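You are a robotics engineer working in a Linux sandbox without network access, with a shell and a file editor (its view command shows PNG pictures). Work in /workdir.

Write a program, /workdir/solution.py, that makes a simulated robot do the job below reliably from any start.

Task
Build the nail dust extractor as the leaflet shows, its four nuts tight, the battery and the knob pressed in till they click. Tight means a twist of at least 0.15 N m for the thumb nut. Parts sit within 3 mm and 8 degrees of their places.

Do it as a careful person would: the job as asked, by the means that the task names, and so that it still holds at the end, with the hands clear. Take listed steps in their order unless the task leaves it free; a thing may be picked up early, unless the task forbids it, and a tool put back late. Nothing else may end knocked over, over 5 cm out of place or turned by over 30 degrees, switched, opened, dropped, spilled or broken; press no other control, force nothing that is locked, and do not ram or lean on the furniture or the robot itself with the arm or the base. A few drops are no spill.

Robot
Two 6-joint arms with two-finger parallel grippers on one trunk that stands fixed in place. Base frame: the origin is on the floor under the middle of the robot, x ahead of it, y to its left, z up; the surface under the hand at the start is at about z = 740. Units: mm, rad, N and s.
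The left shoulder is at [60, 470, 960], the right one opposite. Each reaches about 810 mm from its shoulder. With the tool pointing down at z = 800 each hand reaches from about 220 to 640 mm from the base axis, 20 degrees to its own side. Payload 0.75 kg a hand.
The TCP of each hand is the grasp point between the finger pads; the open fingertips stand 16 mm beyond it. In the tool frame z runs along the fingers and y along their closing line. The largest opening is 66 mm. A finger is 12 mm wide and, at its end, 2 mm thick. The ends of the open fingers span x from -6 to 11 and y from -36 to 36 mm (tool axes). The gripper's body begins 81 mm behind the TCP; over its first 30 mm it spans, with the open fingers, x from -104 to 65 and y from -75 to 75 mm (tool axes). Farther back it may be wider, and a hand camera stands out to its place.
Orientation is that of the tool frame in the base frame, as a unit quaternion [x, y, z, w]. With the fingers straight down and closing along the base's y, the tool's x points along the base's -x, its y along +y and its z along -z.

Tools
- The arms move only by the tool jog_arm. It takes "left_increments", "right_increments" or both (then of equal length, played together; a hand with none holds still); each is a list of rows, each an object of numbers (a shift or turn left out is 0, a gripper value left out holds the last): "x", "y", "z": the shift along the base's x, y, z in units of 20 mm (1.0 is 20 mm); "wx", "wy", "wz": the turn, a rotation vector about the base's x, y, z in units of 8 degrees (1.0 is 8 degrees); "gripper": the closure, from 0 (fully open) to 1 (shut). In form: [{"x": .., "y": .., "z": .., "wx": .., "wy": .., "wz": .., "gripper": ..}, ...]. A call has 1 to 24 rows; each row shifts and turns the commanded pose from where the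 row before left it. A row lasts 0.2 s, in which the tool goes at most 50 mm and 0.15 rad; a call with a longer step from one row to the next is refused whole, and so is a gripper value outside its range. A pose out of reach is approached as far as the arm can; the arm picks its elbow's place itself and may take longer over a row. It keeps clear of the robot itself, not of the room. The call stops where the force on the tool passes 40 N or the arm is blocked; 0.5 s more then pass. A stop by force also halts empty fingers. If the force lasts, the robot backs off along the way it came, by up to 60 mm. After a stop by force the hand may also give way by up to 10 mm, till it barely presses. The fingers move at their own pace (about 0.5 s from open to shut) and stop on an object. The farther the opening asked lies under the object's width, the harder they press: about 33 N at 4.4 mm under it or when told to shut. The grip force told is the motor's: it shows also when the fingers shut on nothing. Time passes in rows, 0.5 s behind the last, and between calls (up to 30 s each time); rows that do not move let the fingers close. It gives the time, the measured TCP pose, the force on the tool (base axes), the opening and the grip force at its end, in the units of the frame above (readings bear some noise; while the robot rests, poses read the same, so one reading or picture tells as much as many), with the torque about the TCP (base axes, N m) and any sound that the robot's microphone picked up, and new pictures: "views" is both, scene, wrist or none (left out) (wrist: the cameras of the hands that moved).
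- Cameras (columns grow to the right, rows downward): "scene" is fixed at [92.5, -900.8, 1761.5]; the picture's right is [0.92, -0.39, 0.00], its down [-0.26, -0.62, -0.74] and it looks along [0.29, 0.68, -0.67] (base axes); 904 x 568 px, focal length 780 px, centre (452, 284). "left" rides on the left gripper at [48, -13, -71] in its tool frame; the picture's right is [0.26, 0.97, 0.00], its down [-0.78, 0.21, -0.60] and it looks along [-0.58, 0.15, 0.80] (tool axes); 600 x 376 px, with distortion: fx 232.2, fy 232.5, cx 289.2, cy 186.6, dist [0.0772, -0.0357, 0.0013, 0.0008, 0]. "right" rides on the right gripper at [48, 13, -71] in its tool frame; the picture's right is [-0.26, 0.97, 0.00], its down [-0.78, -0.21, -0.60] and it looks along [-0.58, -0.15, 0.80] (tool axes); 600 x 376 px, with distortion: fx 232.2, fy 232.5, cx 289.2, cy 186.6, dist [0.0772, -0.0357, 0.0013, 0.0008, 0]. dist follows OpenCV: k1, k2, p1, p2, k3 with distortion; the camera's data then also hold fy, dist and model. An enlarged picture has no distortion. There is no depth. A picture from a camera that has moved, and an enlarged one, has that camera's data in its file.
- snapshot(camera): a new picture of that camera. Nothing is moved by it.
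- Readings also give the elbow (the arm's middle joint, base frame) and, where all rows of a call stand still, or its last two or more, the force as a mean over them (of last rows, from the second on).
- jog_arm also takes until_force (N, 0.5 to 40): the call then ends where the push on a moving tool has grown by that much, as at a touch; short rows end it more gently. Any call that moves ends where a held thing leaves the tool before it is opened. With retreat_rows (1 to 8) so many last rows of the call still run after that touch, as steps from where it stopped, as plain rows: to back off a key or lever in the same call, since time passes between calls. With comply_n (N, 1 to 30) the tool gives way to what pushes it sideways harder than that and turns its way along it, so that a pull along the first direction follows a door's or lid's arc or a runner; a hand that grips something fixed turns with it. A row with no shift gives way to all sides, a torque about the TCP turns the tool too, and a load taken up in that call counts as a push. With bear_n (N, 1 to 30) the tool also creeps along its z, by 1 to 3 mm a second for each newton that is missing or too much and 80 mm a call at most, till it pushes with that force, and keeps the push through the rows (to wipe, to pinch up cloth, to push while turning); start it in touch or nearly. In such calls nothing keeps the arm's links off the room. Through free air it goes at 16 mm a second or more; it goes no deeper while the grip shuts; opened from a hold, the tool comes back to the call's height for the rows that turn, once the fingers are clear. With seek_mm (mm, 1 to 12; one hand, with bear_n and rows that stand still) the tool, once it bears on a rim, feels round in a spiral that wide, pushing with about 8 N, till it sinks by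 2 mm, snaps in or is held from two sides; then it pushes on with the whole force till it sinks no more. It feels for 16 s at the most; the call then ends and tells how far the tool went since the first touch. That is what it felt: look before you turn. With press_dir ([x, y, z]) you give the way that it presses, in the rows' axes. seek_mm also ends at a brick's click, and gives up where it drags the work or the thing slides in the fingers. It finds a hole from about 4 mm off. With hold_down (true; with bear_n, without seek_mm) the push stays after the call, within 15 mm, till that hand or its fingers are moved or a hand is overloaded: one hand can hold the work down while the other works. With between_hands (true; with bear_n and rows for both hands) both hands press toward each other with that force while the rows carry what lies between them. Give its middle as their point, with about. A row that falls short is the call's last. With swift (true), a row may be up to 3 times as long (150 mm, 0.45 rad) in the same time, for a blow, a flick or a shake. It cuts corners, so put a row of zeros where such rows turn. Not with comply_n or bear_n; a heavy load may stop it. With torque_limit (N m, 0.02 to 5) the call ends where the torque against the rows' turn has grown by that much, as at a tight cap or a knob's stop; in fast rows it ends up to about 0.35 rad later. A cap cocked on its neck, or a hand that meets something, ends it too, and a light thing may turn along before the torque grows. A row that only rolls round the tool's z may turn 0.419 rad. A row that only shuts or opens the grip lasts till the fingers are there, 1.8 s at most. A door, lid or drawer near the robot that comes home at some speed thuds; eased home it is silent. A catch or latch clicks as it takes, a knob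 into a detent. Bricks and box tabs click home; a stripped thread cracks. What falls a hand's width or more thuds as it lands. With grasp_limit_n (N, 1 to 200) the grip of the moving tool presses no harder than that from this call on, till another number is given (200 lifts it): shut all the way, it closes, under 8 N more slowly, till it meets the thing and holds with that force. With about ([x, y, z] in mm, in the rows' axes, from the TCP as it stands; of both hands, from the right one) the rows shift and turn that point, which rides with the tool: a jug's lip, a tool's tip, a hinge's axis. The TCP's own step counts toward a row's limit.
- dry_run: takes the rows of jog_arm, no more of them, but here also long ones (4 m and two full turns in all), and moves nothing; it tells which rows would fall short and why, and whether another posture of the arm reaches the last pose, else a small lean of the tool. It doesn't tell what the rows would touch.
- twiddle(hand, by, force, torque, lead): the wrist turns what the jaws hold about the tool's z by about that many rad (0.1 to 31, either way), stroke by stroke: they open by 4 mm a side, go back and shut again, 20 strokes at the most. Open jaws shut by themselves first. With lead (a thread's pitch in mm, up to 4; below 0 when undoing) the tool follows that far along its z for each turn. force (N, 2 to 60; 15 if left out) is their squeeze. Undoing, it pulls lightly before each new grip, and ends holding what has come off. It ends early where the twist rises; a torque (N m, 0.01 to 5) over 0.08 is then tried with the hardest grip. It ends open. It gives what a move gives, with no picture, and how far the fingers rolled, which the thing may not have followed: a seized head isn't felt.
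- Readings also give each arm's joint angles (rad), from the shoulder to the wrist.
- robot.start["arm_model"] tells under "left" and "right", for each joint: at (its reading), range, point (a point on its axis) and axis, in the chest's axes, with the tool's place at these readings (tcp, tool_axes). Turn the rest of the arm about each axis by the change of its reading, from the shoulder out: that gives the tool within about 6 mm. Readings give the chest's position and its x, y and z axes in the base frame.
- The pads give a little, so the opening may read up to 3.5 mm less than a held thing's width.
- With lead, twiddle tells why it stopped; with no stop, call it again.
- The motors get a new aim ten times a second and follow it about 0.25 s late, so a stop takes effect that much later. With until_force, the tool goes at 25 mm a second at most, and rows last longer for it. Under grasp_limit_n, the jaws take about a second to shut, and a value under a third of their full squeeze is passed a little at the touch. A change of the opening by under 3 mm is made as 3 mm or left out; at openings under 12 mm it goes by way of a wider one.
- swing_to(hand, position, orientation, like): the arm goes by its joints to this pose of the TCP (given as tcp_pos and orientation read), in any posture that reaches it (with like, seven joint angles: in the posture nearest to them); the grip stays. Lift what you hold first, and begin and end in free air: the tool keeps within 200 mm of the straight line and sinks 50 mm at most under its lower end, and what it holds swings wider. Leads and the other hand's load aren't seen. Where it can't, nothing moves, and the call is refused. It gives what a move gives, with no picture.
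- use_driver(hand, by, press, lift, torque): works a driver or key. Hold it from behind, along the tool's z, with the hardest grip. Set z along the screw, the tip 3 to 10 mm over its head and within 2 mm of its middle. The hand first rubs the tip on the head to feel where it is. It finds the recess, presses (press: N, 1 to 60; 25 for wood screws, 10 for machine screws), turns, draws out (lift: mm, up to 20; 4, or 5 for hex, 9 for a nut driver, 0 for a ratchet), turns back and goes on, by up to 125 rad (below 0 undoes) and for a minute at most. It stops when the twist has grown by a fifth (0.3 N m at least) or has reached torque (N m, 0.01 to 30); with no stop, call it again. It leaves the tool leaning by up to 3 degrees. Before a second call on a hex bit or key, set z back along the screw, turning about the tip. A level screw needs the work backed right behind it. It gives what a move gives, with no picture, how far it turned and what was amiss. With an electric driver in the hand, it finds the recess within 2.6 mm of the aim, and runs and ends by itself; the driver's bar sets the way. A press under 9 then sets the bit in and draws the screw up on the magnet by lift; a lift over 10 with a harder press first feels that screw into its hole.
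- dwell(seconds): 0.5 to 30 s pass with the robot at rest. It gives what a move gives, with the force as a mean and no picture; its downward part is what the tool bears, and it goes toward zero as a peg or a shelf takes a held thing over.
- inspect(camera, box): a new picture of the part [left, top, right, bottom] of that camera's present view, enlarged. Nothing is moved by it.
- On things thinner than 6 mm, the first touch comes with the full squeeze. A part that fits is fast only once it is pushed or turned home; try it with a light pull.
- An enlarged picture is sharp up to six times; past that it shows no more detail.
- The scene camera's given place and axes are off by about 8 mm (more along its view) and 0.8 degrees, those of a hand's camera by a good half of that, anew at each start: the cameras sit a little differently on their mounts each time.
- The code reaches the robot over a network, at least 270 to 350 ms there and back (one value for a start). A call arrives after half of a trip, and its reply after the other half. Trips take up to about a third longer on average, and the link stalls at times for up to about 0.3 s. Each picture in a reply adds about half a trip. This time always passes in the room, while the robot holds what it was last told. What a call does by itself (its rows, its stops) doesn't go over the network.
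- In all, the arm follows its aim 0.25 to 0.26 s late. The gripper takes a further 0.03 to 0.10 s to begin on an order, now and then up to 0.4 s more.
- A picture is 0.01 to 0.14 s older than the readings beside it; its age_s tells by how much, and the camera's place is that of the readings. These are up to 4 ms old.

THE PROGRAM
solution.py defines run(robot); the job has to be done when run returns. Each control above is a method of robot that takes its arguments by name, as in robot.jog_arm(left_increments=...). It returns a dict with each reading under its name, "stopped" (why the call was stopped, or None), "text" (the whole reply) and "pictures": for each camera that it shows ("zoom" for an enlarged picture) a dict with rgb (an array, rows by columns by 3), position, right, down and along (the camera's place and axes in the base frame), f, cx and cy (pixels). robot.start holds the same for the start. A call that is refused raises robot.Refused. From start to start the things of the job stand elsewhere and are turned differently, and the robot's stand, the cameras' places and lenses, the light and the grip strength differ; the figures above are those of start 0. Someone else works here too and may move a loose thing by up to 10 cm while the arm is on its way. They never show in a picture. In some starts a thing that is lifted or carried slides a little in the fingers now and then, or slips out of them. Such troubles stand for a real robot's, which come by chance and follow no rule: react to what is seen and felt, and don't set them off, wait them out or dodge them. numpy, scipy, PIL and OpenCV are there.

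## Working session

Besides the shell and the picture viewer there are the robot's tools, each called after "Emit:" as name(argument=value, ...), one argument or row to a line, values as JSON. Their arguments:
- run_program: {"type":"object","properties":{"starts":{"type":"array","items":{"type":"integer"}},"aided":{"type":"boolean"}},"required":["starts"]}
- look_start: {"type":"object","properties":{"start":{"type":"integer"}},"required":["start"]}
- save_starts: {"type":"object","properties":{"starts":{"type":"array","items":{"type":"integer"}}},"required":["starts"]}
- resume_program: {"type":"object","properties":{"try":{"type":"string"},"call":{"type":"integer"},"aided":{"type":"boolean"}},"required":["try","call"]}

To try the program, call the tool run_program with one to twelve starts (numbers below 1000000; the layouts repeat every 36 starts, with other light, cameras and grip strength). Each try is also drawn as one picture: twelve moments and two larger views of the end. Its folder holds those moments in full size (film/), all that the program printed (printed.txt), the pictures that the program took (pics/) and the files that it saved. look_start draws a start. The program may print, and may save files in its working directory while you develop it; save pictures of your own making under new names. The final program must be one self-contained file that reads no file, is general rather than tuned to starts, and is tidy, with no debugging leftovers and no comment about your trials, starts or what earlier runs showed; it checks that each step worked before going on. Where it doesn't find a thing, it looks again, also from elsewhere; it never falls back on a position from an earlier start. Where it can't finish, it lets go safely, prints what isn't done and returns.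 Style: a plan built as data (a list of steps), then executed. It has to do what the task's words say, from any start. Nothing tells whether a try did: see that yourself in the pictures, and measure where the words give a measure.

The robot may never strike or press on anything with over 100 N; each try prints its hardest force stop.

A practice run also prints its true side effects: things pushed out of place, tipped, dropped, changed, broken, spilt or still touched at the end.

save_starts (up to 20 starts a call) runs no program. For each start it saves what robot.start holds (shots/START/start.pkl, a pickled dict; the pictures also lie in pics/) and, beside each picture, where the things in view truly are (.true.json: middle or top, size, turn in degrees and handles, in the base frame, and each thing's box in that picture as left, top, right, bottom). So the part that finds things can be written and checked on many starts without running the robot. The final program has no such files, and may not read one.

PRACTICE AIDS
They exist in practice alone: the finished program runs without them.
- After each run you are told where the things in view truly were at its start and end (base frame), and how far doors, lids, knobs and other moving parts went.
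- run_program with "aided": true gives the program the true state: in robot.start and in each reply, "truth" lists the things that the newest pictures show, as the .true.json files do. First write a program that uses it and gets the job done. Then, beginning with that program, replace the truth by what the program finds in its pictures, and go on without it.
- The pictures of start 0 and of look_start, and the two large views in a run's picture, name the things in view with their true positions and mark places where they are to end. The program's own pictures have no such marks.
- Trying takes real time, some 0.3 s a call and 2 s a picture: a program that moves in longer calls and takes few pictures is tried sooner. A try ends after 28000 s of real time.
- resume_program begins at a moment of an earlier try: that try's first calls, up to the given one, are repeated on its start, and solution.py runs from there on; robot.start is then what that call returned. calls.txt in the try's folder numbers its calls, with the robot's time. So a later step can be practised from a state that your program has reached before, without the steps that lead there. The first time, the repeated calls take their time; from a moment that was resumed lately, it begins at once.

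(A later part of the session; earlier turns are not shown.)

```bash
cd /workdir && cat src/a_geometry.py src/b_arm.py
```

```text
import copy
import itertools

import cv2
import numpy as np
from scipy.spatial import ConvexHull
from scipy.spatial.transform import Rotation

TABLE = 740.0
UP = np.array([0.0, 0.0, 1.0])


# ---------------------------------------------------------------- geometry

def spin(vector):
    """Rotation matrix of a rotation vector."""
    return cv2.Rodrigues(np.array(vector, float))[0]


def unspin(matrix):
    """Rotation vector of a rotation matrix."""
    axis = np.array([matrix[2, 1] - matrix[1, 2], matrix[0, 2] - matrix[2, 0], matrix[1, 0] - matrix[0, 1]]) / 2
    sine, cosine = np.linalg.norm(axis), (np.trace(matrix) - 1) / 2
    if cosine < -0.99:
        return Rotation.from_matrix(matrix).as_rotvec()
    return axis * (np.arctan2(sine, cosine) / sine if sine > 1e-9 else 1.0)


def pose(place=(0, 0, 0), axes=None):
    result = np.eye(4)
    result[:3, 3] = place
    if axes is not None:
        result[:3, :3] = axes
    return result


def flat(place, yaw=0.0):
    return pose(place, spin([0, 0, yaw]))


def inverse(a):
    return pose(-a[:3, :3].T @ a[:3, 3], a[:3, :3].T)


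def carry(a, points):
    return np.asarray(points) @ a[:3, :3].T + a[:3, 3]


def shifted(a, shift):
    return pose(shift) @ a


def raised(a, height):
    return shifted(a, height * UP)


def nudged(a, twist, pivot):
    """The pose a, turned by twist[3:] about the pivot and shifted by twist[:3]."""
    turn = spin(twist[3:])
    return pose(pivot - turn @ pivot + twist[:3], turn) @ a


def twist_between(a, b, pivot):
    """The twist about the pivot that takes pose a to pose b."""
    change = b @ inverse(a)
    return np.r_[carry(change, pivot) - pivot, unspin(change[:3, :3])]


def blend(a, b, t):
    turn = unspin(b[:3, :3] @ a[:3, :3].T)
    return pose(a[:3, 3] + t * (b[:3, 3] - a[:3, 3]), spin(t * turn) @ a[:3, :3])


def line_of(a, b, step, turn_step=0.1):
    """Poses along the straight way from a to b, without a."""
    twist = twist_between(a, b, a[:3, 3])
    count = int(max(np.linalg.norm(twist[:3]) / step, np.linalg.norm(twist[3:]) / turn_step)) + 1
    return [blend(a, b, (i + 1) / count) for i in range(count)]


def hand_pose(place, yaw=0.0, lean=0.0):
    """Fingers down, closing across the heading yaw, their tips swung towards that heading by lean."""
    return pose(place, spin([0, 0, yaw]) @ spin([0, -lean, 0]) @ np.diag([-1.0, 1.0, -1.0]))


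def yaw_of(a):
    return np.arctan2(a[1, 0], a[0, 0])


def tilt_of(a):
    return np.arccos(np.clip(a[2, 2], -1, 1))


def is_upright(a):
    return tilt_of(a) < 0.6


def wrapped(angle):
    return (angle + np.pi) % (2 * np.pi) - np.pi


def unit(vector):
    return np.asarray(vector, float) / (np.linalg.norm(vector) + 1e-12)


def heading(vector):
    return np.arctan2(vector[1], vector[0])


def spread(shift, turn):
    """Covariance of a twist with these deviations (mm, degrees), one for all axes or one for each."""
    return np.diag(np.r_[np.broadcast_to(shift, 3), np.radians(np.broadcast_to(turn, 3))] ** 2)


def moved_spread(covariance, offset):
    """A twist's covariance, told about a pivot that lies at this offset from its own."""
    lever = np.eye(6)
    lever[:3, 3:] = np.cross(np.eye(3), offset).T
    return lever @ covariance @ lever.T


def grid(middle, half_x, half_y, step):
    x, y = np.meshgrid(np.arange(-half_x, half_x + 0.1, step), np.arange(-half_y, half_y + 0.1, step))
    return np.c_[x.ravel(), y.ravel(), 0 * x.ravel()] + middle


def compass(count):
    """So many level unit vectors, evenly spread."""
    angles = np.arange(count) * 2 * np.pi / count
    return np.c_[np.cos(angles), np.sin(angles), 0 * angles]


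class Solid:
    """A convex body."""

    def __init__(self, corners):
        self.corners = np.array(corners, float)
        planes = np.unique(ConvexHull(self.corners).equations.round(5), axis=0)
        self.normals, self.levels = planes[:, :3].T, planes[:, 3]

    def distance(self, points):
        return (points @ self.normals + self.levels).max(-1)

    def hides(self, points, eye, grown):
        here, there = points @ self.normals + self.levels - grown, eye @ self.normals + self.levels - grown
        crossing = here / np.where(here == there, 1e-9, here - there)
        enter, leave = np.where(here > 0, crossing, 0).max(-1), np.where(there > 0, crossing, 1).min(-1)
        return (enter < leave) & ~((here > 0) & (there > 0)).any(-1)

    def skin(self, step):
        """Points on its surface, about a step apart."""
        points = []
        for a, b, c in self.corners[ConvexHull(self.corners).simplices]:
            count = int(max(np.linalg.norm([b - a, c - a, c - b], axis=1)) / step * 2) + 1
            points += [a + (i * (b - a) + j * (c - a)) / count for i in range(count + 1) for j in range(count + 1 - i)]
        points = np.array(points)
        return np.vstack([self.corners, points[np.unique(np.floor(points / step), axis=0, return_index=True)[1]]])


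def box(xs, ys, zs):
    return Solid(list(itertools.product(xs, ys, zs)))


class Trouble(Exception):
    """Something that didn't work."""


# ---------------------------------------------------------------- arms

class Chain:
    """Kinematics of one arm: waist, shoulder, elbow, forearm roll, wrist pitch and wrist roll."""
    AXES = np.eye(3)[[2, 1, 1, 2, 1, 2]]
    LINKS = np.array([[0, 0, 0], [59.55, 0, 300], [0, 0, 300], [0, 0, 0], [0, 0, 0], [0, 0, 199.7]])

    def __init__(self, model, chest):
        self.shoulder = carry(chest, model["point"][1])
        self.base = chest[:3, :3]

    def forward(self, q, jacobian=False):
        turn, place = self.base, self.shoulder
        axes, points = np.empty((6, 3)), np.empty((6, 3))
        for j in range(6):
            axes[j], points[j] = turn @ self.AXES[j], place
            turn = turn @ spin(self.AXES[j] * q[j])
            place = place + turn @ self.LINKS[j]
        if jacobian:
            return pose(place, turn), np.vstack([np.cross(axes, place - points).T, axes.T])
        return pose(place, turn)

    def wrist(self, tool):
        """The wrist's place, from the shoulder."""
        return (carry(tool, -self.LINKS[5]) - self.shoulder) @ self.base

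    def solve(self, tool):
        """The elbow-up joint angles for a pose; None where there are none."""
        wrist = self.wrist(tool)
        upper, fore, stretch = np.linalg.norm([self.LINKS[1], self.LINKS[2], wrist], axis=1)
        cosine = (stretch ** 2 - upper ** 2 - fore ** 2) / (2 * upper * fore)
        if abs(cosine) > 1:
            return None
        bend, crank = np.arccos(cosine), np.arctan2(*self.LINKS[1, [0, 2]])
        pitch = np.arctan2(np.hypot(*wrist[:2]), wrist[2]) - np.arctan2(fore * np.sin(bend), upper + fore * cosine)
        rest = (self.base @ spin([0, 0, heading(wrist)]) @ spin([0, pitch + bend, 0])).T @ tool[:3, :3]
        return np.array([heading(wrist), pitch - crank, bend + crank,
                         heading(rest[:, 2]), tilt_of(rest), np.arctan2(rest[2, 1], -rest[2, 0])])


def finger_corners(side):
    """Cuts through a shut finger from its tip to its root, in the tool frame."""
    cuts = [(16, (-1, 9), (0, 1.5)), (-34, (-20, 19), (4.3, 23)), (-50, (-26, 28), (5.8, 26.3)), (-81, (-20, 20), (7, 26.5))]
    return [(x, side * y, z) for z, xs, ys in cuts for x in xs for y in ys]


FINGERS = {side: [Solid(finger_corners(side)[:8]), Solid(finger_corners(side)[4:])] for side in (1, -1)}
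FINGER_SKIN = Solid(finger_corners(1)).skin(5)
BODY_SKIN = np.vstack([solid.skin(14) for solid in (
    box((-30, 30), (-76, 76), (-110, -81)),
    Solid([(x, y, z) for x, z in ((55, -59), (67, -72), (57, -86), (42, -72)) for y in (-24, 24)]),
    Solid([(x, y, z) for x, z in ((-104, -81), (-118, -112), (-75, -146), (-66, -100)) for y in (-24, 24)]))]
    + [box((-32, 32), (-35, 35), (-225, -130)).corners])
FINGERTIP = np.array([4.0, 0, 16])


def hand_skin(gap):
    finger = FINGER_SKIN + [0, gap / 2, 0]
    return np.vstack([finger, finger * [1, -1, 1], BODY_SKIN])


class Arm:
    """One arm with its hand. All poses that it takes and gives are true ones, as far as it is calibrated."""
    LOWEST, HIGHEST = np.array([-1.5, -1.0, 0.4, -1.5, 0.3, -2.95]), np.array([1.5, 1.2, 2.8, 1.5, 2.12, 2.95])

    def __init__(self, robot, side):
        start = robot.start
        self.robot, self.side, self.reply = robot, side, start
        self.chain = Chain(start["arm_model"][side], pose(start["chest position"], np.transpose(start["chest axes"])))
        self.lens = start["pictures"][side]
        self.nominal_mount = inverse(self.read_pose()) @ camera_pose(self.lens)
        self.offsets, self.mount, self.slack = np.zeros(6), np.eye(4), 7.0
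        self.command, self.aim = self.read_pose(), self.angles
        self.way, self.trim = np.zeros(6), np.zeros(6)
        self.load, self.grip, self.width = None, None, 0.0

    def reading(self, name):
        return self.reply[self.side + "_" + name]

    def read_pose(self):
        return pose(self.reading("tcp_pos"), Rotation.from_quat(self.reading("orientation")).as_matrix())

    @property
    def angles(self):
        return self.chain.solve(self.read_pose())

    @property
    def tool(self):
        return self.chain.forward(self.angles + self.offsets)

    @property
    def target(self):
        """The pose that the tool was last sent to."""
        return self.chain.forward(self.aim + self.offsets)

    @property
    def error(self):
        """The twist from where the tool is to where it was sent."""
        tool = self.tool
        return twist_between(tool, self.target, tool[:3, 3])

    @property
    def gap(self):
        return self.reading("finger_gap")

    @property
    def push(self):
        """The downward force, less the joints' friction on the way down."""
        return self.reading("ft_force")[2] - 3.5

    def posture(self, tool):
        """Motor angles that bring the tool to a pose; None if it is out of reach."""
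        q = self.chain.solve(tool)
        if q is None:
            return None
        q = q - self.offsets
        return q if (q > self.LOWEST).all() and (q < self.HIGHEST).all() else None

    def lifted(self, tool, level, reach):
        """The pose raised to a level, and drawn in till the wrist is within this reach."""
        tool = raised(tool, max(0, level - tool[2, 3]))
        wrist = self.chain.wrist(tool)
        excess = np.hypot(*wrist[:2]) - np.sqrt(reach ** 2 - wrist[2] ** 2)
        return shifted(tool, -max(0, excess) * self.chain.base @ unit(wrist * [1, 1, 0]))

    def skin(self):
        """Points on the hand and on what it holds, in the tool frame."""
        points = hand_skin(self.gap)
        return points if self.load is None else np.vstack([points, carry(self.grip, self.load.kind.skin)])

    def send(self, commands, **options):
        """Plays these commanded poses as rows."""
        rows = []
        for goal in commands:
            for target in line_of(self.command, goal, 48, 0.14):
                twist = twist_between(self.command, target, self.command[:3, 3])
                values = np.r_[twist[:3] / 20, twist[3:] / np.radians(8)]
                rows.append(dict(zip(("x", "y", "z", "wx", "wy", "wz"), values.tolist())))
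                self.command = target
        for first in range(0, len(rows), 24):
            self.jog(rows[first:first + 24], **options)

    def jog(self, rows, **options):
        self.reply = self.robot.jog_arm(**{self.side + "_increments": rows}, **options)
        if self.reply["stopped"]:
            self.command, self.aim = self.read_pose(), self.angles
            raise Stopped(self.reply["stopped"])

    def lead(self, q):
        """By how much each joint has to be led for its sag and for its friction, the way it last went."""
        out = np.hypot(*self.chain.wrist(self.chain.forward(q))[:2])
        sag, friction = np.array([[0, 2.5 - 0.061 * out, -6, 0, 0, 0], [2, 9.7 + 0.0234 * out, 8, 2, 1, 3]])
        return (sag + self.way * friction) / 1000

    def command_for(self, q):
        self.way = np.clip(self.way + (q - self.aim) / 0.0015, -1, 1)
        self.aim = q
        return self.chain.forward(q + self.lead(q) + self.trim)

    def play(self, postures, hold=1):
        commands = [self.command_for(q) for q in postures]
        self.send(commands + commands[-1:] * hold)

    def follow(self, poses, hold=1):
        postures = [self.posture(tool) for tool in poses]
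        if any(q is None for q in postures):
            raise Trouble("the way is out of the %s arm's reach" % self.side)
        self.play(postures, hold)

    def slide(self, goal, step=20.0):
        """A straight move."""
        self.follow(line_of(self.target, goal, step))

    def correct(self, gain, height=True):
        """Trims the next moves by the present error. The wrist takes up the level part, as it has the least friction."""
        joints, axes = ([1, 3, 4, 5], [0, 1, 2, 5]) if height else ([3, 4, 5], [0, 1, 5])
        jacobian = self.chain.forward(self.angles + self.offsets, True)[1]
        self.trim[joints] += gain * np.linalg.solve(jacobian[np.ix_(axes, joints)], self.error[axes])
        self.trim = np.clip(self.trim, -0.04, 0.04)

    def descend(self, goal, tolerance=0.7):
        """Comes down to a pose through what should be free air, more exactly with each stage."""
        height = self.target[2, 3] - goal[2, 3]
        stages = [stage for stage in (14, 9, 5, 2) if stage < height - 3]
        for stage in stages + [0]:
            self.slide(raised(goal, stage), 6)
            if self.push > 10:
                raise Trouble("something is in the way of the %s hand" % self.side)
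            if stage:
                self.correct(0.85 if stage == stages[0] else 0.5, stage > 3)
        for _ in range(3):
            error = self.error
            if np.hypot(*error[:2]) > tolerance or abs(error[5]) > tolerance / 75:
                self.correct(0.6, False)
                self.play([self.aim], 0)

    def sink(self, height, step, force):
        """Goes straight down step by step; tells whether it got to the height before it pushed with the force."""
        while self.tool[2, 3] > height:
            if self.push > force or self.error[2] < -8 - 2 * force:
                return False
            self.follow([raised(self.target, -min(step, max(1, self.tool[2, 3] - height + 0.5)))])
        return True

    def relieve(self):
        """Ends the push without lifting."""
        q = self.posture(raised(self.target, max(0, -self.error[2])))
        self.aim = self.aim if q is None else q
        self.play([self.aim], 0)

    def anchor(self):
        """Makes the commanded pose known exactly. Free air only."""
        goal = self.chain.forward(self.aim + self.lead(self.aim))
        self.reply = self.robot.swing_to(hand=self.side, position=goal[:3, 3].tolist(),
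                                         orientation=Rotation.from_matrix(goal[:3, :3]).as_quat().tolist(),
                                         like=list(self.reading("joint angles")))
        self.command = goal

    def open_to(self, gap, **options):
        self.jog([{"gripper": float(np.clip(1 - gap / 66, 0, 1))}], **options)

    def camera(self, tool):
        return tool @ self.nominal_mount @ self.mount

    def view_of(self, picture):
        q = self.chain.solve(camera_pose(picture) @ inverse(self.nominal_mount))
        tool = self.chain.forward(q + self.offsets)
        view = View(picture, self.camera(tool))
        view.tool, view.angles = tool, q
        view.covers = [(solid, tool @ pose([0, side * self.gap / 2, 0]), self.slack)
                       for side in (1, -1) for solid in FINGERS[side]]
        view.load = [(solid, tool @ self.grip, 1.0) for solid in self.load.kind.shape.solids] if self.load else []
        return view

    def look(self):
        return self.view_of(self.robot.snapshot(camera=self.side)["pictures"][self.side])

    def zoom(self, points, margin=6):
        """An enlarged picture of the place that these points span."""
        pixels = View(self.lens, self.camera(self.tool)).project(np.asarray(points, float))
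        size = np.array(self.lens["rgb"].shape[1::-1])
        low, high = np.clip(pixels.min(0) - margin, 0, size - 30), np.clip(pixels.max(0) + margin, 30, size)
        box_ = [int(value) for value in (*low, *np.maximum(high, low + 30))]
        return self.view_of(self.robot.inspect(camera=self.side, box=box_)["pictures"]["zoom"])


class Stopped(Trouble):
    """A move that the robot cut short."""
```

```bash
cd /workdir && cat src/c_vision.py src/d_parts.py
```

```text
# ---------------------------------------------------------------- pictures

LIGHT = np.array([1, 1, 1]) / 3
BLUE, TEAL, GREEN = np.array([-0.7, 0, 0.7]), np.array([-0.9, 0.45, 0.45]), np.array([-0.5, 1, -0.5])
RED, YELLOW = np.array([1.6, -0.8, -0.8]), np.array([2.0, 2.0, -4.0])


def camera_pose(picture):
    axes = np.column_stack([picture["right"], picture["down"], picture["along"]])
    return pose(picture["position"], Rotation.from_matrix(axes).as_matrix())


class View:
    """A picture with the place that it was taken from, and the solids that stand in its way."""

    def __init__(self, picture, place):
        self.rgb, self.pose = picture["rgb"], place
        self.height, self.width = self.rgb.shape[:2]
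        self.focal = np.array([picture["f"], picture.get("fy", picture["f"])])
        self.centre = np.array([picture["cx"], picture["cy"]]) - 0.5
        self.lens = np.array(picture["dist"], float) if "dist" in picture else None
        self.tone = np.log(self.rgb.astype(np.float32) + 12)
        self.tool, self.angles, self.covers, self.tinted = None, None, [], True

    @property
    def eye(self):
        return self.pose[:3, 3]

    def depth(self, points):
        return (points - self.eye) @ self.pose[:3, 2]

    def project(self, points):
        local = (points - self.eye) @ self.pose[:3, :3]
        ray = local[..., :2] / np.maximum(local[..., 2:], 1)
        if self.lens is not None:
            k1, k2, p1, p2 = self.lens[:4]
            x, y = ray[..., 0], ray[..., 1]
            r = np.minimum(x * x + y * y, 2.2)
            gain = 1 + k1 * r + k2 * r * r
            ray = np.stack([x * gain + 2 * p1 * x * y + p2 * (r + 2 * x * x),
                            y * gain + p1 * (r + 2 * y * y) + 2 * p2 * x * y], -1)
        return ray * self.focal + self.centre

    def rays(self, pixels):
        ray = (np.reshape(pixels, (-1, 1, 2)) - self.centre) / self.focal
        if self.lens is not None:
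            ray = cv2.undistortPoints(ray, np.eye(3), self.lens)
        return np.c_[ray.reshape(-1, 2), np.ones(len(ray))] @ self.pose[:3, :3].T

    def on_level(self, pixels, z):
        rays = self.rays(pixels)
        return self.eye + rays * ((z - self.eye[2]) / np.minimum(rays[:, 2:], -1e-3))

    def sample(self, image, pixels):
        pixels = pixels.astype(np.float32)
        return cv2.remap(image, pixels[..., 0], pixels[..., 1], cv2.INTER_LINEAR, borderMode=cv2.BORDER_REPLICATE)

    def frames(self, pixels):
        x, y = pixels[..., 0], pixels[..., 1]
        return (x > 2) & (x < self.width - 3) & (y > 2) & (y < self.height - 3)

    def shows(self, points):
        """Which points lie in the picture with nothing in front of them."""
        shown = self.frames(self.project(points)) & (self.depth(points) > 20)
        for solid, place, grown in self.covers:
            back = inverse(place)
            shown &= ~solid.hides(carry(back, points), carry(back, self.eye), grown)
        return shown

    def behind(self, solids):
        """The same view, with these placed solids known to stand in its way."""
        view = copy.copy(self)
        view.covers = self.covers + [(solid, place, 1.0) for solid, place in solids]
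        return view

    def table_mask(self):
        """Which pixels show the table, or what stands on it."""
        pixels = np.stack(np.meshgrid(np.arange(3, self.width, 4), np.arange(3, self.height, 4)), -1)
        shown = self.shows(self.on_level(pixels, TABLE + 20)).reshape(pixels.shape[:2]).astype(np.uint8)
        return cv2.resize(shown, (self.width, self.height), interpolation=cv2.INTER_NEAREST)

    def patches(self):
        """The colour's name, the middle pixel and the area (square mm) of each coloured patch."""
        tone, table = cv2.GaussianBlur(self.tone, (0, 0), 1.0), self.table_mask() > 0
        light, hues = tone.mean(-1), -np.diff(tone, axis=-1)
        bright = table & (light >= np.percentile(light[table], 60)) & (light < 5.55) & (np.abs(hues).max(-1) < 0.12)
        red, yellow = np.moveaxis(hues - (np.median(hues[bright], 0) if bright.any() else 0), -1, 0)
        dark = light < np.percentile(light[table], 80) - 0.95
        yellower = yellow - cv2.morphologyEx(yellow, cv2.MORPH_OPEN, np.ones((21, 21), np.uint8))
        masks = {"blue": (red < -0.2) & (yellow < -0.19), "teal": (red < -0.2) & (np.abs(yellow) < 0.15),
                 "copper": (red > 0.1) & (yellow > 0.025) & ~dark, "pink": (red > 0.18) & (yellow < 0.01) & ~dark,
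                 "cream": (yellower > 0.042) & (yellow > 0.03) & (np.abs(red - 0.02) < 0.05) & ~dark,
                 "black": cv2.morphologyEx(np.uint8(dark), cv2.MORPH_OPEN, np.ones((11, 11), np.uint8)) > 0}
        for colour, mask in masks.items():
            _, _, sizes, middles = cv2.connectedComponentsWithStats(np.uint8(mask & table))
            for count, middle in zip(sizes[1:, 4], middles[1:]):
                a, b, c = self.on_level(middle + np.array([[0, 0], [1, 0], [0, 1]]), TABLE + 12)
                yield colour, middle, count * np.linalg.norm(np.cross(b - a, c - a))

    def edge_maps(self, slack):
        """For each of eight directions, how strong an edge runs within slack pixels."""
        tone = cv2.GaussianBlur(self.tone, (0, 0), 0.9)
        dx, dy = cv2.Sobel(tone, cv2.CV_32F, 1, 0) / 4, cv2.Sobel(tone, cv2.CV_32F, 0, 1) / 4
        steps = np.array([contrast(dx * x + dy * y) for x, y, _ in compass(16)[:8].astype(np.float32)])
        steps *= steps > 0.9 * steps.max(0)
        disc = cv2.getStructuringElement(cv2.MORPH_ELLIPSE, (2 * slack + 1,) * 2)
        return np.array([cv2.GaussianBlur(cv2.dilate(s * s / (s * s + 0.005), disc), (0, 0), slack * 0.7) for s in steps])


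def contrast(step):
    """Size of a step in log colour, with a change of hue counted more than one of brightness."""
    grey = step.mean(-1)
    return np.sqrt(grey ** 2 + 2 * ((step - grey[..., None]) ** 2).sum(-1))


def edge_rows(points, along, towards=(0, 0, 0), tint=(0, 0, 0)):
    """Edge points with their direction, one of their sides, and the tint that this side has more of (if known)."""
    return np.hstack([np.broadcast_to(column, (len(points), 3)) for column in (points, along, towards, tint)])


class Shape:
    """The edges of a part in its own frame, and its solids."""

    def __init__(self, step):
        self.step = step
        self.edges = self.near_edges = np.zeros((0, 12))
        self.solids, self.drums, self.blocks = [], [], []

    def points_between(self, a, b):
        a, b = np.array(a, float), np.array(b, float)
        count = max(2, int(np.linalg.norm(b - a) / self.step))
        return a + (np.arange(count)[:, None] + 0.5) / count * (b - a), unit(b - a)

    def line(self, a, b, *side):
        self.edges = np.vstack([self.edges, edge_rows(*self.points_between(a, b), *side)])

    def rectangle(self, xs, ys, z, tint=(0, 0, 0), corner=0.0):
        """The inside has more of the tint."""
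        for x, inwards in zip(xs, (1, -1)):
            self.line((x, ys[0] + corner, z), (x, ys[1] - corner, z), (inwards, 0, 0), tint)
        for y, inwards in zip(ys, (1, -1)):
            self.line((xs[0] + corner, y, z), (xs[1] - corner, y, z), (0, inwards, 0), tint)

    def rim(self, x, y, z, radius, tint):
        out = compass(max(12, int(2 * np.pi * radius / self.step)))
        return edge_rows([x, y, z] + radius * out, np.cross(UP, out), -out, tint)

    def circle(self, x, y, z, radius, tint=(0, 0, 0)):
        self.edges = np.vstack([self.edges, self.rim(x, y, z, radius, tint)])

    def lips(self, *rectangle):
        """The inner edges of a rim, which are sharp only where one looks over the rim."""
        count = len(self.edges)
        self.rectangle(*rectangle)
        self.edges, self.near_edges = self.edges[:count], self.edges[count:]

    def drum(self, x, y, radius, heights, tint=None):
        """An upright cylinder; without a tint, only its flanks count as edges."""
        self.drums.append((x, y, radius, heights, tint))
        self.solids.append(Solid([[x, y, z] + radius * out for z in np.subtract(heights, (0, 0.5)) for out in compass(12)]))

    def block(self, half_x, half_y, heights, rounding, corner, tint, levels=(-1, 1)):
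        """A box whose level edges and upright corners are rounded; levels tells if its foot and its top count."""
        half = np.array([half_x, half_y, (heights[1] - heights[0]) / 2])
        self.blocks.append((np.mean(heights) * UP, half, (rounding, rounding, corner), tint, levels))
        self.solids.append(box((-half_x, half_x), (-half_y, half_y), np.subtract(heights, (0, 0.5))))

    def drum_outline(self, eye, x, y, radius, heights, tint):
        away = np.r_[eye[:2] - [x, y], 0]
        ratio = radius / (np.linalg.norm(away) + 1e-9)
        for side in (1, -1) if ratio < 0.7 else ():
            out = unit(away) * ratio + side * np.cross(UP, unit(away)) * np.sqrt(1 - ratio ** 2)
            ends = [[x, y, z] + radius * out for z in heights]
            yield edge_rows(*self.points_between(*ends), -out, (0, 0, 0) if tint is None else tint)
        for z, outwards in zip(heights, (-1, 1)) if tint is not None else ():
            rows = self.rim(x, y, z, radius, tint)
            flank_seen = ((eye - rows[:, :3]) * rows[:, 6:9]).sum(1) < 0
            yield rows[flank_seen != ((eye[2] - z) * outwards > 0)]

    def block_outline(self, eye, middle, half, roundings, tint, levels):
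        for axis, others in enumerate(([1, 2], [0, 2], [0, 1])):
            along, rounding = np.eye(3)[axis], roundings[axis]
            length = half[axis] - roundings[2 if axis < 2 else 0]
            for signs in itertools.product((1, -1), levels if axis < 2 else (1, -1)):
                corner = np.zeros(3)
                corner[others] = (half[others] - rounding) * signs
                sight = (eye - middle - corner) * (1 - along)
                out = unit(np.cross(along, sight))
                out = out * np.sign(out @ corner) + sight * rounding / (sight @ sight)
                if (out[others] * signs > 0).all():
                    ends = [middle + corner + rounding * out + end * length * along for end in (-1, 1)]
                    yield edge_rows(*self.points_between(*ends), -out, tint)

    def visible(self, eye):
        """The edge rows that can be seen from the eye."""
        near = self.near_edges[((eye - self.near_edges[:, :3]) * self.near_edges[:, 6:9]).sum(1) < 0.05 * eye[2]]
        edges = np.vstack([self.edges, near, *(rows for drum in self.drums for rows in self.drum_outline(eye, *drum))])
        for solid in self.solids:
            edges = edges[~solid.hides(edges[:, :3], eye, -0.3)]
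        return np.vstack([edges, *(rows for block in self.blocks for rows in self.block_outline(eye, *block))])


def edge_pixels(view, shape, place):
    """Points, pixels, normals and tint steps of a shape's edges that the view shows."""
    edges = shape.visible(carry(inverse(place), view.eye))
    edges = edges[view.shows(carry(place, edges[:, :3]))]
    points = carry(place, edges[:, :3])
    pixels = view.project(points)
    along = view.project(points + 0.3 * edges[:, 3:6] @ place[:3, :3].T) - pixels
    normals = along[:, ::-1] * [-1, 1] / (np.linalg.norm(along, axis=1)[:, None] + 1e-9)
    towards = view.project(points + 0.3 * edges[:, 6:9] @ place[:3, :3].T) - pixels
    return points, pixels, normals, edges[:, 9:] * np.sign((towards * normals).sum(1))[:, None]


def edge_candidates(view, pixels, normals, tints, reach, stride):
    """Offsets and weights of the picture's edges along each normal."""
    offsets = np.arange(-reach - 2, reach + 3) * stride
    across = pixels[:, None] + normals[:, None] * offsets[None, :, None]
    along = (normals[:, ::-1] * [1, -1])[:, None]
    profile = sum(view.sample(view.tone, across + k * along) for k in (-3, -1.5, 0, 1.5, 3)) / 5
    step = profile[:, 2:] - profile[:, :-2]
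    size = np.where(tints.any(1)[:, None] & view.tinted, (step * tints[:, None]).sum(2), contrast(step))
    before, here, after = size[:, :-2], size[:, 1:-1], size[:, 2:]
    peak = (here > before) & (here >= after) & (here > 0) & view.frames(across[:, 2:-2])
    fraction = 0.5 * (before - after) / np.minimum(before - 2 * here + after, -1e-9)
    return offsets[2:-2] + peak * fraction * stride, peak * (here ** 2 / (here ** 2 + 0.06 ** 2)) ** 1.5


class Fit:
    """A shape's pose as its edges in some views tell it, given a guess and that guess's covariance."""
    WIDE, NEAR, FINE = (9, 7, 5, 3.5, 2.5, 1.7, 1.2, 1), (4, 3, 2, 1.4, 1), (2, 1.4, 1)

    def __init__(self, views, shape, guess, covariance, blurs=NEAR, start=None, stride=1.0):
        self.pose = guess if start is None else start
        pivot = guess[:3, 3]
        self.support, self.count, self.information = 0.0, 0, np.zeros((6, 6))
        prior = np.linalg.inv(covariance)
        for blur in np.multiply(blurs, stride):
            slopes, offsets, weights = [], [], []
            for view in views:
                points, pixels, normals, tints = edge_pixels(view, shape, self.pose)
                if len(points):
                    push = np.stack([((view.project(points + 0.05 * axis) - pixels) * normals).sum(1) / 0.05
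                                     for axis in np.eye(3)], 1)
                    slopes.append(np.c_[push, np.cross(points - pivot, push)])
                    found = edge_candidates(view, pixels, normals, tints, int(2.5 * blur / stride) + 2, stride)
                    offsets.append(found[0])
                    weights.append(found[1])
            if not slopes:
                self.support, self.count = 0.0, 0
                break
            slopes, offsets, weights = np.vstack(slopes), np.vstack(offsets), np.vstack(weights)
            so_far, twist = twist_between(guess, self.pose, pivot), np.zeros(6)
            for _ in range(4):
                likely = weights * np.exp(-0.5 * ((offsets - (slopes @ twist)[:, None]) / blur) ** 2)
                total = likely.sum(1)
                trust = 0.3 * total / (total + 0.15) / blur ** 2
                aim = (likely * offsets).sum(1) / (total + 1e-9)
                self.information = slopes.T @ (slopes * trust[:, None])
                twist = np.linalg.solve(self.information + prior, slopes.T @ (trust * aim) - prior @ so_far)
            self.pose = nudged(self.pose, twist, pivot)
            self.support, self.count = likely.max(1).sum(), len(likely)
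        self.covariance = np.linalg.inv(self.information + prior)

    @property
    def quality(self):
        return self.support / (self.count + 5)


def search(views, shape, places, yaws, keep=5, slack=2, stance=np.eye(4)):
    """The poses among these places and yaws at which the shape's edges best meet the pictures' edges, with scores."""
    scores, counts = np.zeros((2, len(yaws), len(places)))
    middle = places.mean(0)
    for view in views:
        maps, mask = view.edge_maps(slack), view.table_mask()
        for i, yaw in enumerate(yaws):
            turned = flat((0, 0, 0), yaw) @ stance
            edges = shape.visible(carry(inverse(turned), view.eye - middle))
            edges = edges[::len(edges) // 120 + 1]
            points = places[:, None] + carry(turned, edges[:, :3])
            pixels = view.project(points)
            along = view.project(points + edges[:, 3:6] @ turned[:3, :3].T) - pixels
            bins = np.rint(np.arctan2(along[..., 0], -along[..., 1]) * 8 / np.pi).astype(int) % 8
            framed = view.frames(pixels)
            x, y = (np.rint(pixels) * framed[..., None]).astype(int).transpose(2, 0, 1)
            shown = framed * mask[y, x]
            scores[i] += (maps[bins, y, x] * shown).mean(1)
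            counts[i] += shown.mean(1)
    scores /= counts + 0.3
    best = []
    for _ in range(keep):
        i, j = np.unravel_index(scores.argmax(), scores.shape)
        best.append((scores[i, j], flat(places[j], yaws[i]) @ stance))
        near = np.linalg.norm(places - places[j], axis=1) < 3 * shape.step
        scores[np.ix_(np.abs(wrapped(yaws - yaws[i])) < 0.2, near)] = -1
    return best


# ---------------------------------------------------------------- the parts (mm); each stands on its origin

WALL_TOP, FLOOR, DECK, POST_TOP = 77.7, 8.5, 46.1, 88.5
POSTS = [(52.5, 52.5), (52.5, -52.5), (-52.5, 52.5), (-52.5, -52.5)]


def housing_shape():
    """The origin is under the middle of the posts; x points to the back, y to the left."""
    s = Shape(4)
    s.rectangle((-81.9, 132.1), (-81.9, 81.9), WALL_TOP)
    s.rectangle((-78.2, 78.2), (-78.2, 78.2), WALL_TOP, -LIGHT)
    s.rectangle((-78.2, 78.2), (-78.2, 78.2), FLOOR)
    s.rectangle((-81.9, 132.1), (-134.1, -81.9), DECK)
    s.rectangle((25.1, 93.8), (-125.2, -90.6), DECK, -LIGHT)
    s.rectangle((25.1, 93.8), (-125.2, -90.6), DECK - 24.4)
    s.line((-81.9, -134.1, 6), (132.1, -134.1, 6))
    s.line((-81.9, -134.1, 6), (-81.9, -81.9, 6))
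    for y, top in ((-134.1, DECK), (-81.9, DECK), (81.9, WALL_TOP)):
        s.line((-81.9, y, 6), (-81.9, y, top))
    s.solids = [box(xs, ys, (0, top)) for xs, ys, top in (
        ((-82, -78), (-82, 82), WALL_TOP), ((78, 132), (-82, 82), WALL_TOP), ((-82, 132), (78, 82), WALL_TOP),
        ((-82, 132), (-82, -78), WALL_TOP), ((-82, 25), (-134, -80), DECK), ((94, 132), (-134, -80), DECK),
        ((-82, 132), (-134, -125.2), DECK), ((-82, 132), (-90.6, -80), DECK), ((-80, 80), (-80, 80), FLOOR))]
    for x, y in POSTS:
        s.drum(x, y, 2.35, (FLOOR + 3, POST_TOP - 2))
    for y in (50, -50):
        s.drum(105, y, 3.8, (WALL_TOP + 1, 86))
    s.drum(-42, -108, 2.85, (DECK + 1, 54))
    return s


def mat_shape(half_x, pins, rails):
    s = Shape(6)
    s.rectangle((-half_x, half_x), (-145, 145), 8, -LIGHT, 10)
    s.solids = [box((-half_x - 1, half_x + 1), (-146, 146), (0, 6))]
    s.solids += [box((x - 2.5, x + 2.5), (y - 2.5, y + 2.5), (6, 12)) for x, y in pins]
    s.solids += [box((-20, 130), (y - 4.5, y + 4.5), (6, 15.5)) for y in rails]
    return s


def ring_shape(radius, tint):
    s = Shape(0.8)
    s.drum(0, 0, radius, (0.35, 9.45), tint)
    s.circle(0, 0, 9.2, 2.82, -LIGHT)
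    return s


def nut_shape():
    s = Shape(1.2)
    s.drum(0, 0, 11.0, (4.2, 13.5), RED)
    s.circle(0, 0, 14, 3.5, -LIGHT)
    s.circle(0, 0, 14, 10.6)
    s.circle(0, 0, 0, 3.3, -LIGHT)
    return s


def knob_shape():
    s = Shape(1.2)
    s.drum(0, 0, 10.97, (0, 14.6), RED)
    s.circle(0, 0, 16, 9.6)
    s.circle(0, 0, 0, 3.3, -LIGHT)
    return s


def fan_shape():
    s = Shape(3)
    s.block(60, 60, (0, 25), 0.1, 6, -LIGHT)
    s.rectangle((-60, 60), (-60, 60), 25, corner=7)
    s.circle(0, 0, 25, 55.7)
    s.circle(0, 0, 25.6, 14.1, LIGHT)
    for x, y in POSTS:
        s.circle(x, y, 24.3, 2.8, -LIGHT)
    return s


def frame_shape():
    """Its bar and its pockets run along x."""
    s = Shape(3)
    for side in (1, -1):
        s.line((side * 60, -44, 11.5), (side * 60, 44, 11.5))
        s.line((-40, side * 8.55, 11.5), (40, side * 8.55, 11.5), (0, -side, 0), LIGHT)
        s.line((-40, side * 45.4, 11.5), (40, side * 45.4, 11.5))
        for end in (1, -1):
            s.line((end * 41.5, side * 10, 11.5), (end * 41.5, side * 42, 11.5))
            s.line((end * 3, side * 12, 2), (end * 3, side * 40, 2), (-end, 0, 0), LIGHT)
            s.line((end * 36.1, side * 12, 2), (end * 36.1, side * 40, 2), (end, 0, 0), LIGHT)
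        s.solids += [box((side * 41.5, side * 60), (-60, 60), (0, 11.4)), box((-42, 42), (side * 45, side * 47), (0, 11.4))]
    s.solids.append(box((-42, 42), (-8.5, 8.5), (0, 11.4)))
    for x, y in POSTS:
        s.drum(x, y, 6, (13, 22.6))
        s.circle(x, y, 23, 5.9, LIGHT)
        s.circle(x, y, 22.6, 2.8, -LIGHT)
    return s


def cassette_shape():
    s = Shape(2)
    s.block(40.65, 17.7, (0, 20), 0.5, 1.5, TEAL)
    s.lips((-39.2, 39.2), (-16.2, 16.2), 19.55, -TEAL, 2)
    return s


def grille_shape():
    """Its slots run along x."""
    s = Shape(3)
    s.rectangle((-77.2, 77.2), (-77.2, 77.2), 1.3, corner=6)
    for y in range(-40, 41, 10):
        for xs in ((11.5, 60.6), (-60.6, -11.5)):
            s.rectangle(xs, (y - 2.3, y + 2.3), 1.3, -LIGHT, 1.3)
    for x, y in POSTS:
        s.circle(x, y, 1.3, 2.5, -LIGHT)
    s.drum(0, 0, 8, (1.5, 14.4), RED)
    s.solids.append(box((-77, 77), (-77, 77), (0, 1.3)))
    return s


def battery_shape():
    s = Shape(2)
    s.block(33.9, 16.8, (0, 40), 2.5, 2.5, -LIGHT)
    for x in (-7, 0, 7):
        s.rectangle((x - 2.5, x + 2.5), (-9.5, 9.5), 40.5, GREEN, 1)
    return s


def rest_shape():
    s = Shape(3)
    s.block(76.3, 23.2, (0, 12), 0.5, 8, RED, levels=(-1,))
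    s.block(76.1, 23.1, (12, 30), 7.5, 7.5, RED, levels=(1,))
    for x in (50, -50):
        s.circle(x, 0, 0, 4.6, -LIGHT)
    return s


class Kind:
    """A sort of part.

    turns: in how many headings it fits (0: in any).
    hold: the width of what the fingers hold, and from which height to which they may hold it.
    squeeze: the force to hold it with. handle: it is held by something round.
    colour: the name of the colour that gives it away. topples: how many of its ways to lie are looked for.
    """

    def __init__(self, name, shape, size, turns, hold, squeeze, colour, handle=False, topples=0):
        self.name, self.shape, self.size, self.turns = name, shape, np.array(size, float), turns
        self.width, self.lowest, self.highest = hold
        self.squeeze, self.colour, self.handle = squeeze, colour, handle or not turns
        self.middle = size[2] / 2 * UP
        self.radius = np.hypot(*size[:2]) / 2 if turns else size[0] / 2
        self.corners = np.vstack([solid.corners for solid in shape.solids])
        self.skin = Solid(self.corners).skin(max(6.0, self.radius / 5))
        falls = [(0, 0, 0), (0, np.pi / 2, 0), (0, np.pi, 0), (np.pi / 2, 0, 0)][:topples + 1]
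        self.stances = [self.standing(spin(fall)) for fall in falls]

    def standing(self, turn):
        """Its pose when it lies turned so, with its middle over the origin."""
        return pose(np.abs(turn[2]) @ self.size / 2 * UP - turn @ self.middle, turn)

    def alike(self, place):
        """The poses that look like this one."""
        count = self.turns or 24
        return [place @ flat((0, 0, 0), i * 2 * np.pi / count) for i in range(count)]


DAMPER = Kind("damper", ring_shape(7.49, BLUE), (15, 15, 10), 0, (15, 1.8, 10), 8, "blue", topples=1)
SPACER = Kind("spacer", ring_shape(6.03, YELLOW), (12, 12, 10), 0, (12, 1.8, 10), 15, "cream", topples=1)
FAN = Kind("fan", fan_shape(), (120, 120, 25), 4, (40, 17, 25.6), 30, "black", handle=True)
FRAME = Kind("frame", frame_shape(), (120, 120, 23), 2, (17, 3.5, 11.5), 30, None)
CASSETTE = Kind("cassette", cassette_shape(), (81.3, 35.4, 20), 2, (35.4, 11.5, 20), 15, "teal", topples=3)
GRILLE = Kind("grille", grille_shape(), (154, 154, 15), 2, (16, 4, 15), 30, None, handle=True)
NUT = Kind("nut", nut_shape(), (22, 22, 14), 0, (22, 4.5, 14), 15, "copper", topples=2)
KNOB = Kind("knob", knob_shape(), (22, 22, 16), 0, (22, 5, 14.6), 20, "copper", topples=2)
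BATTERY = Kind("battery", battery_shape(), (68, 34, 40), 2, (34, 28, 40), 30, "black", topples=3)
REST = Kind("wrist rest", rest_shape(), (152, 46, 30), 2, (46, 5, 24), 20, "pink", topples=3)
HOUSING = housing_shape()
MATS = [(mat_shape(135.5, itertools.product((-66, -112), (-105.6, -35.2, 35.2, 105.6)), ()), (-20, 280, 0)),
        (mat_shape(143, (), (21.5, 96.5)), (-10, -285, 0))]
KIT = {REST: 1, CASSETTE: 2, FAN: 1, BATTERY: 1, GRILLE: 1, FRAME: 1, NUT: 4, KNOB: 1, DAMPER: 4, SPACER: 4}
PATCH_AREAS = {"blue": (60, 500), "cream": (50, 350), "copper": (70, 1000), "teal": (300, 5000),
               "pink": (1500, 15000), "black": (1200, 25000)}


class Thing:
    """A part that has been found."""

    def __init__(self, kind, place, covariance):
        self.kind, self.pose, self.covariance = kind, place, covariance
        self.seated = False

    @property
    def middle(self):
        return carry(self.pose, self.kind.middle)
```

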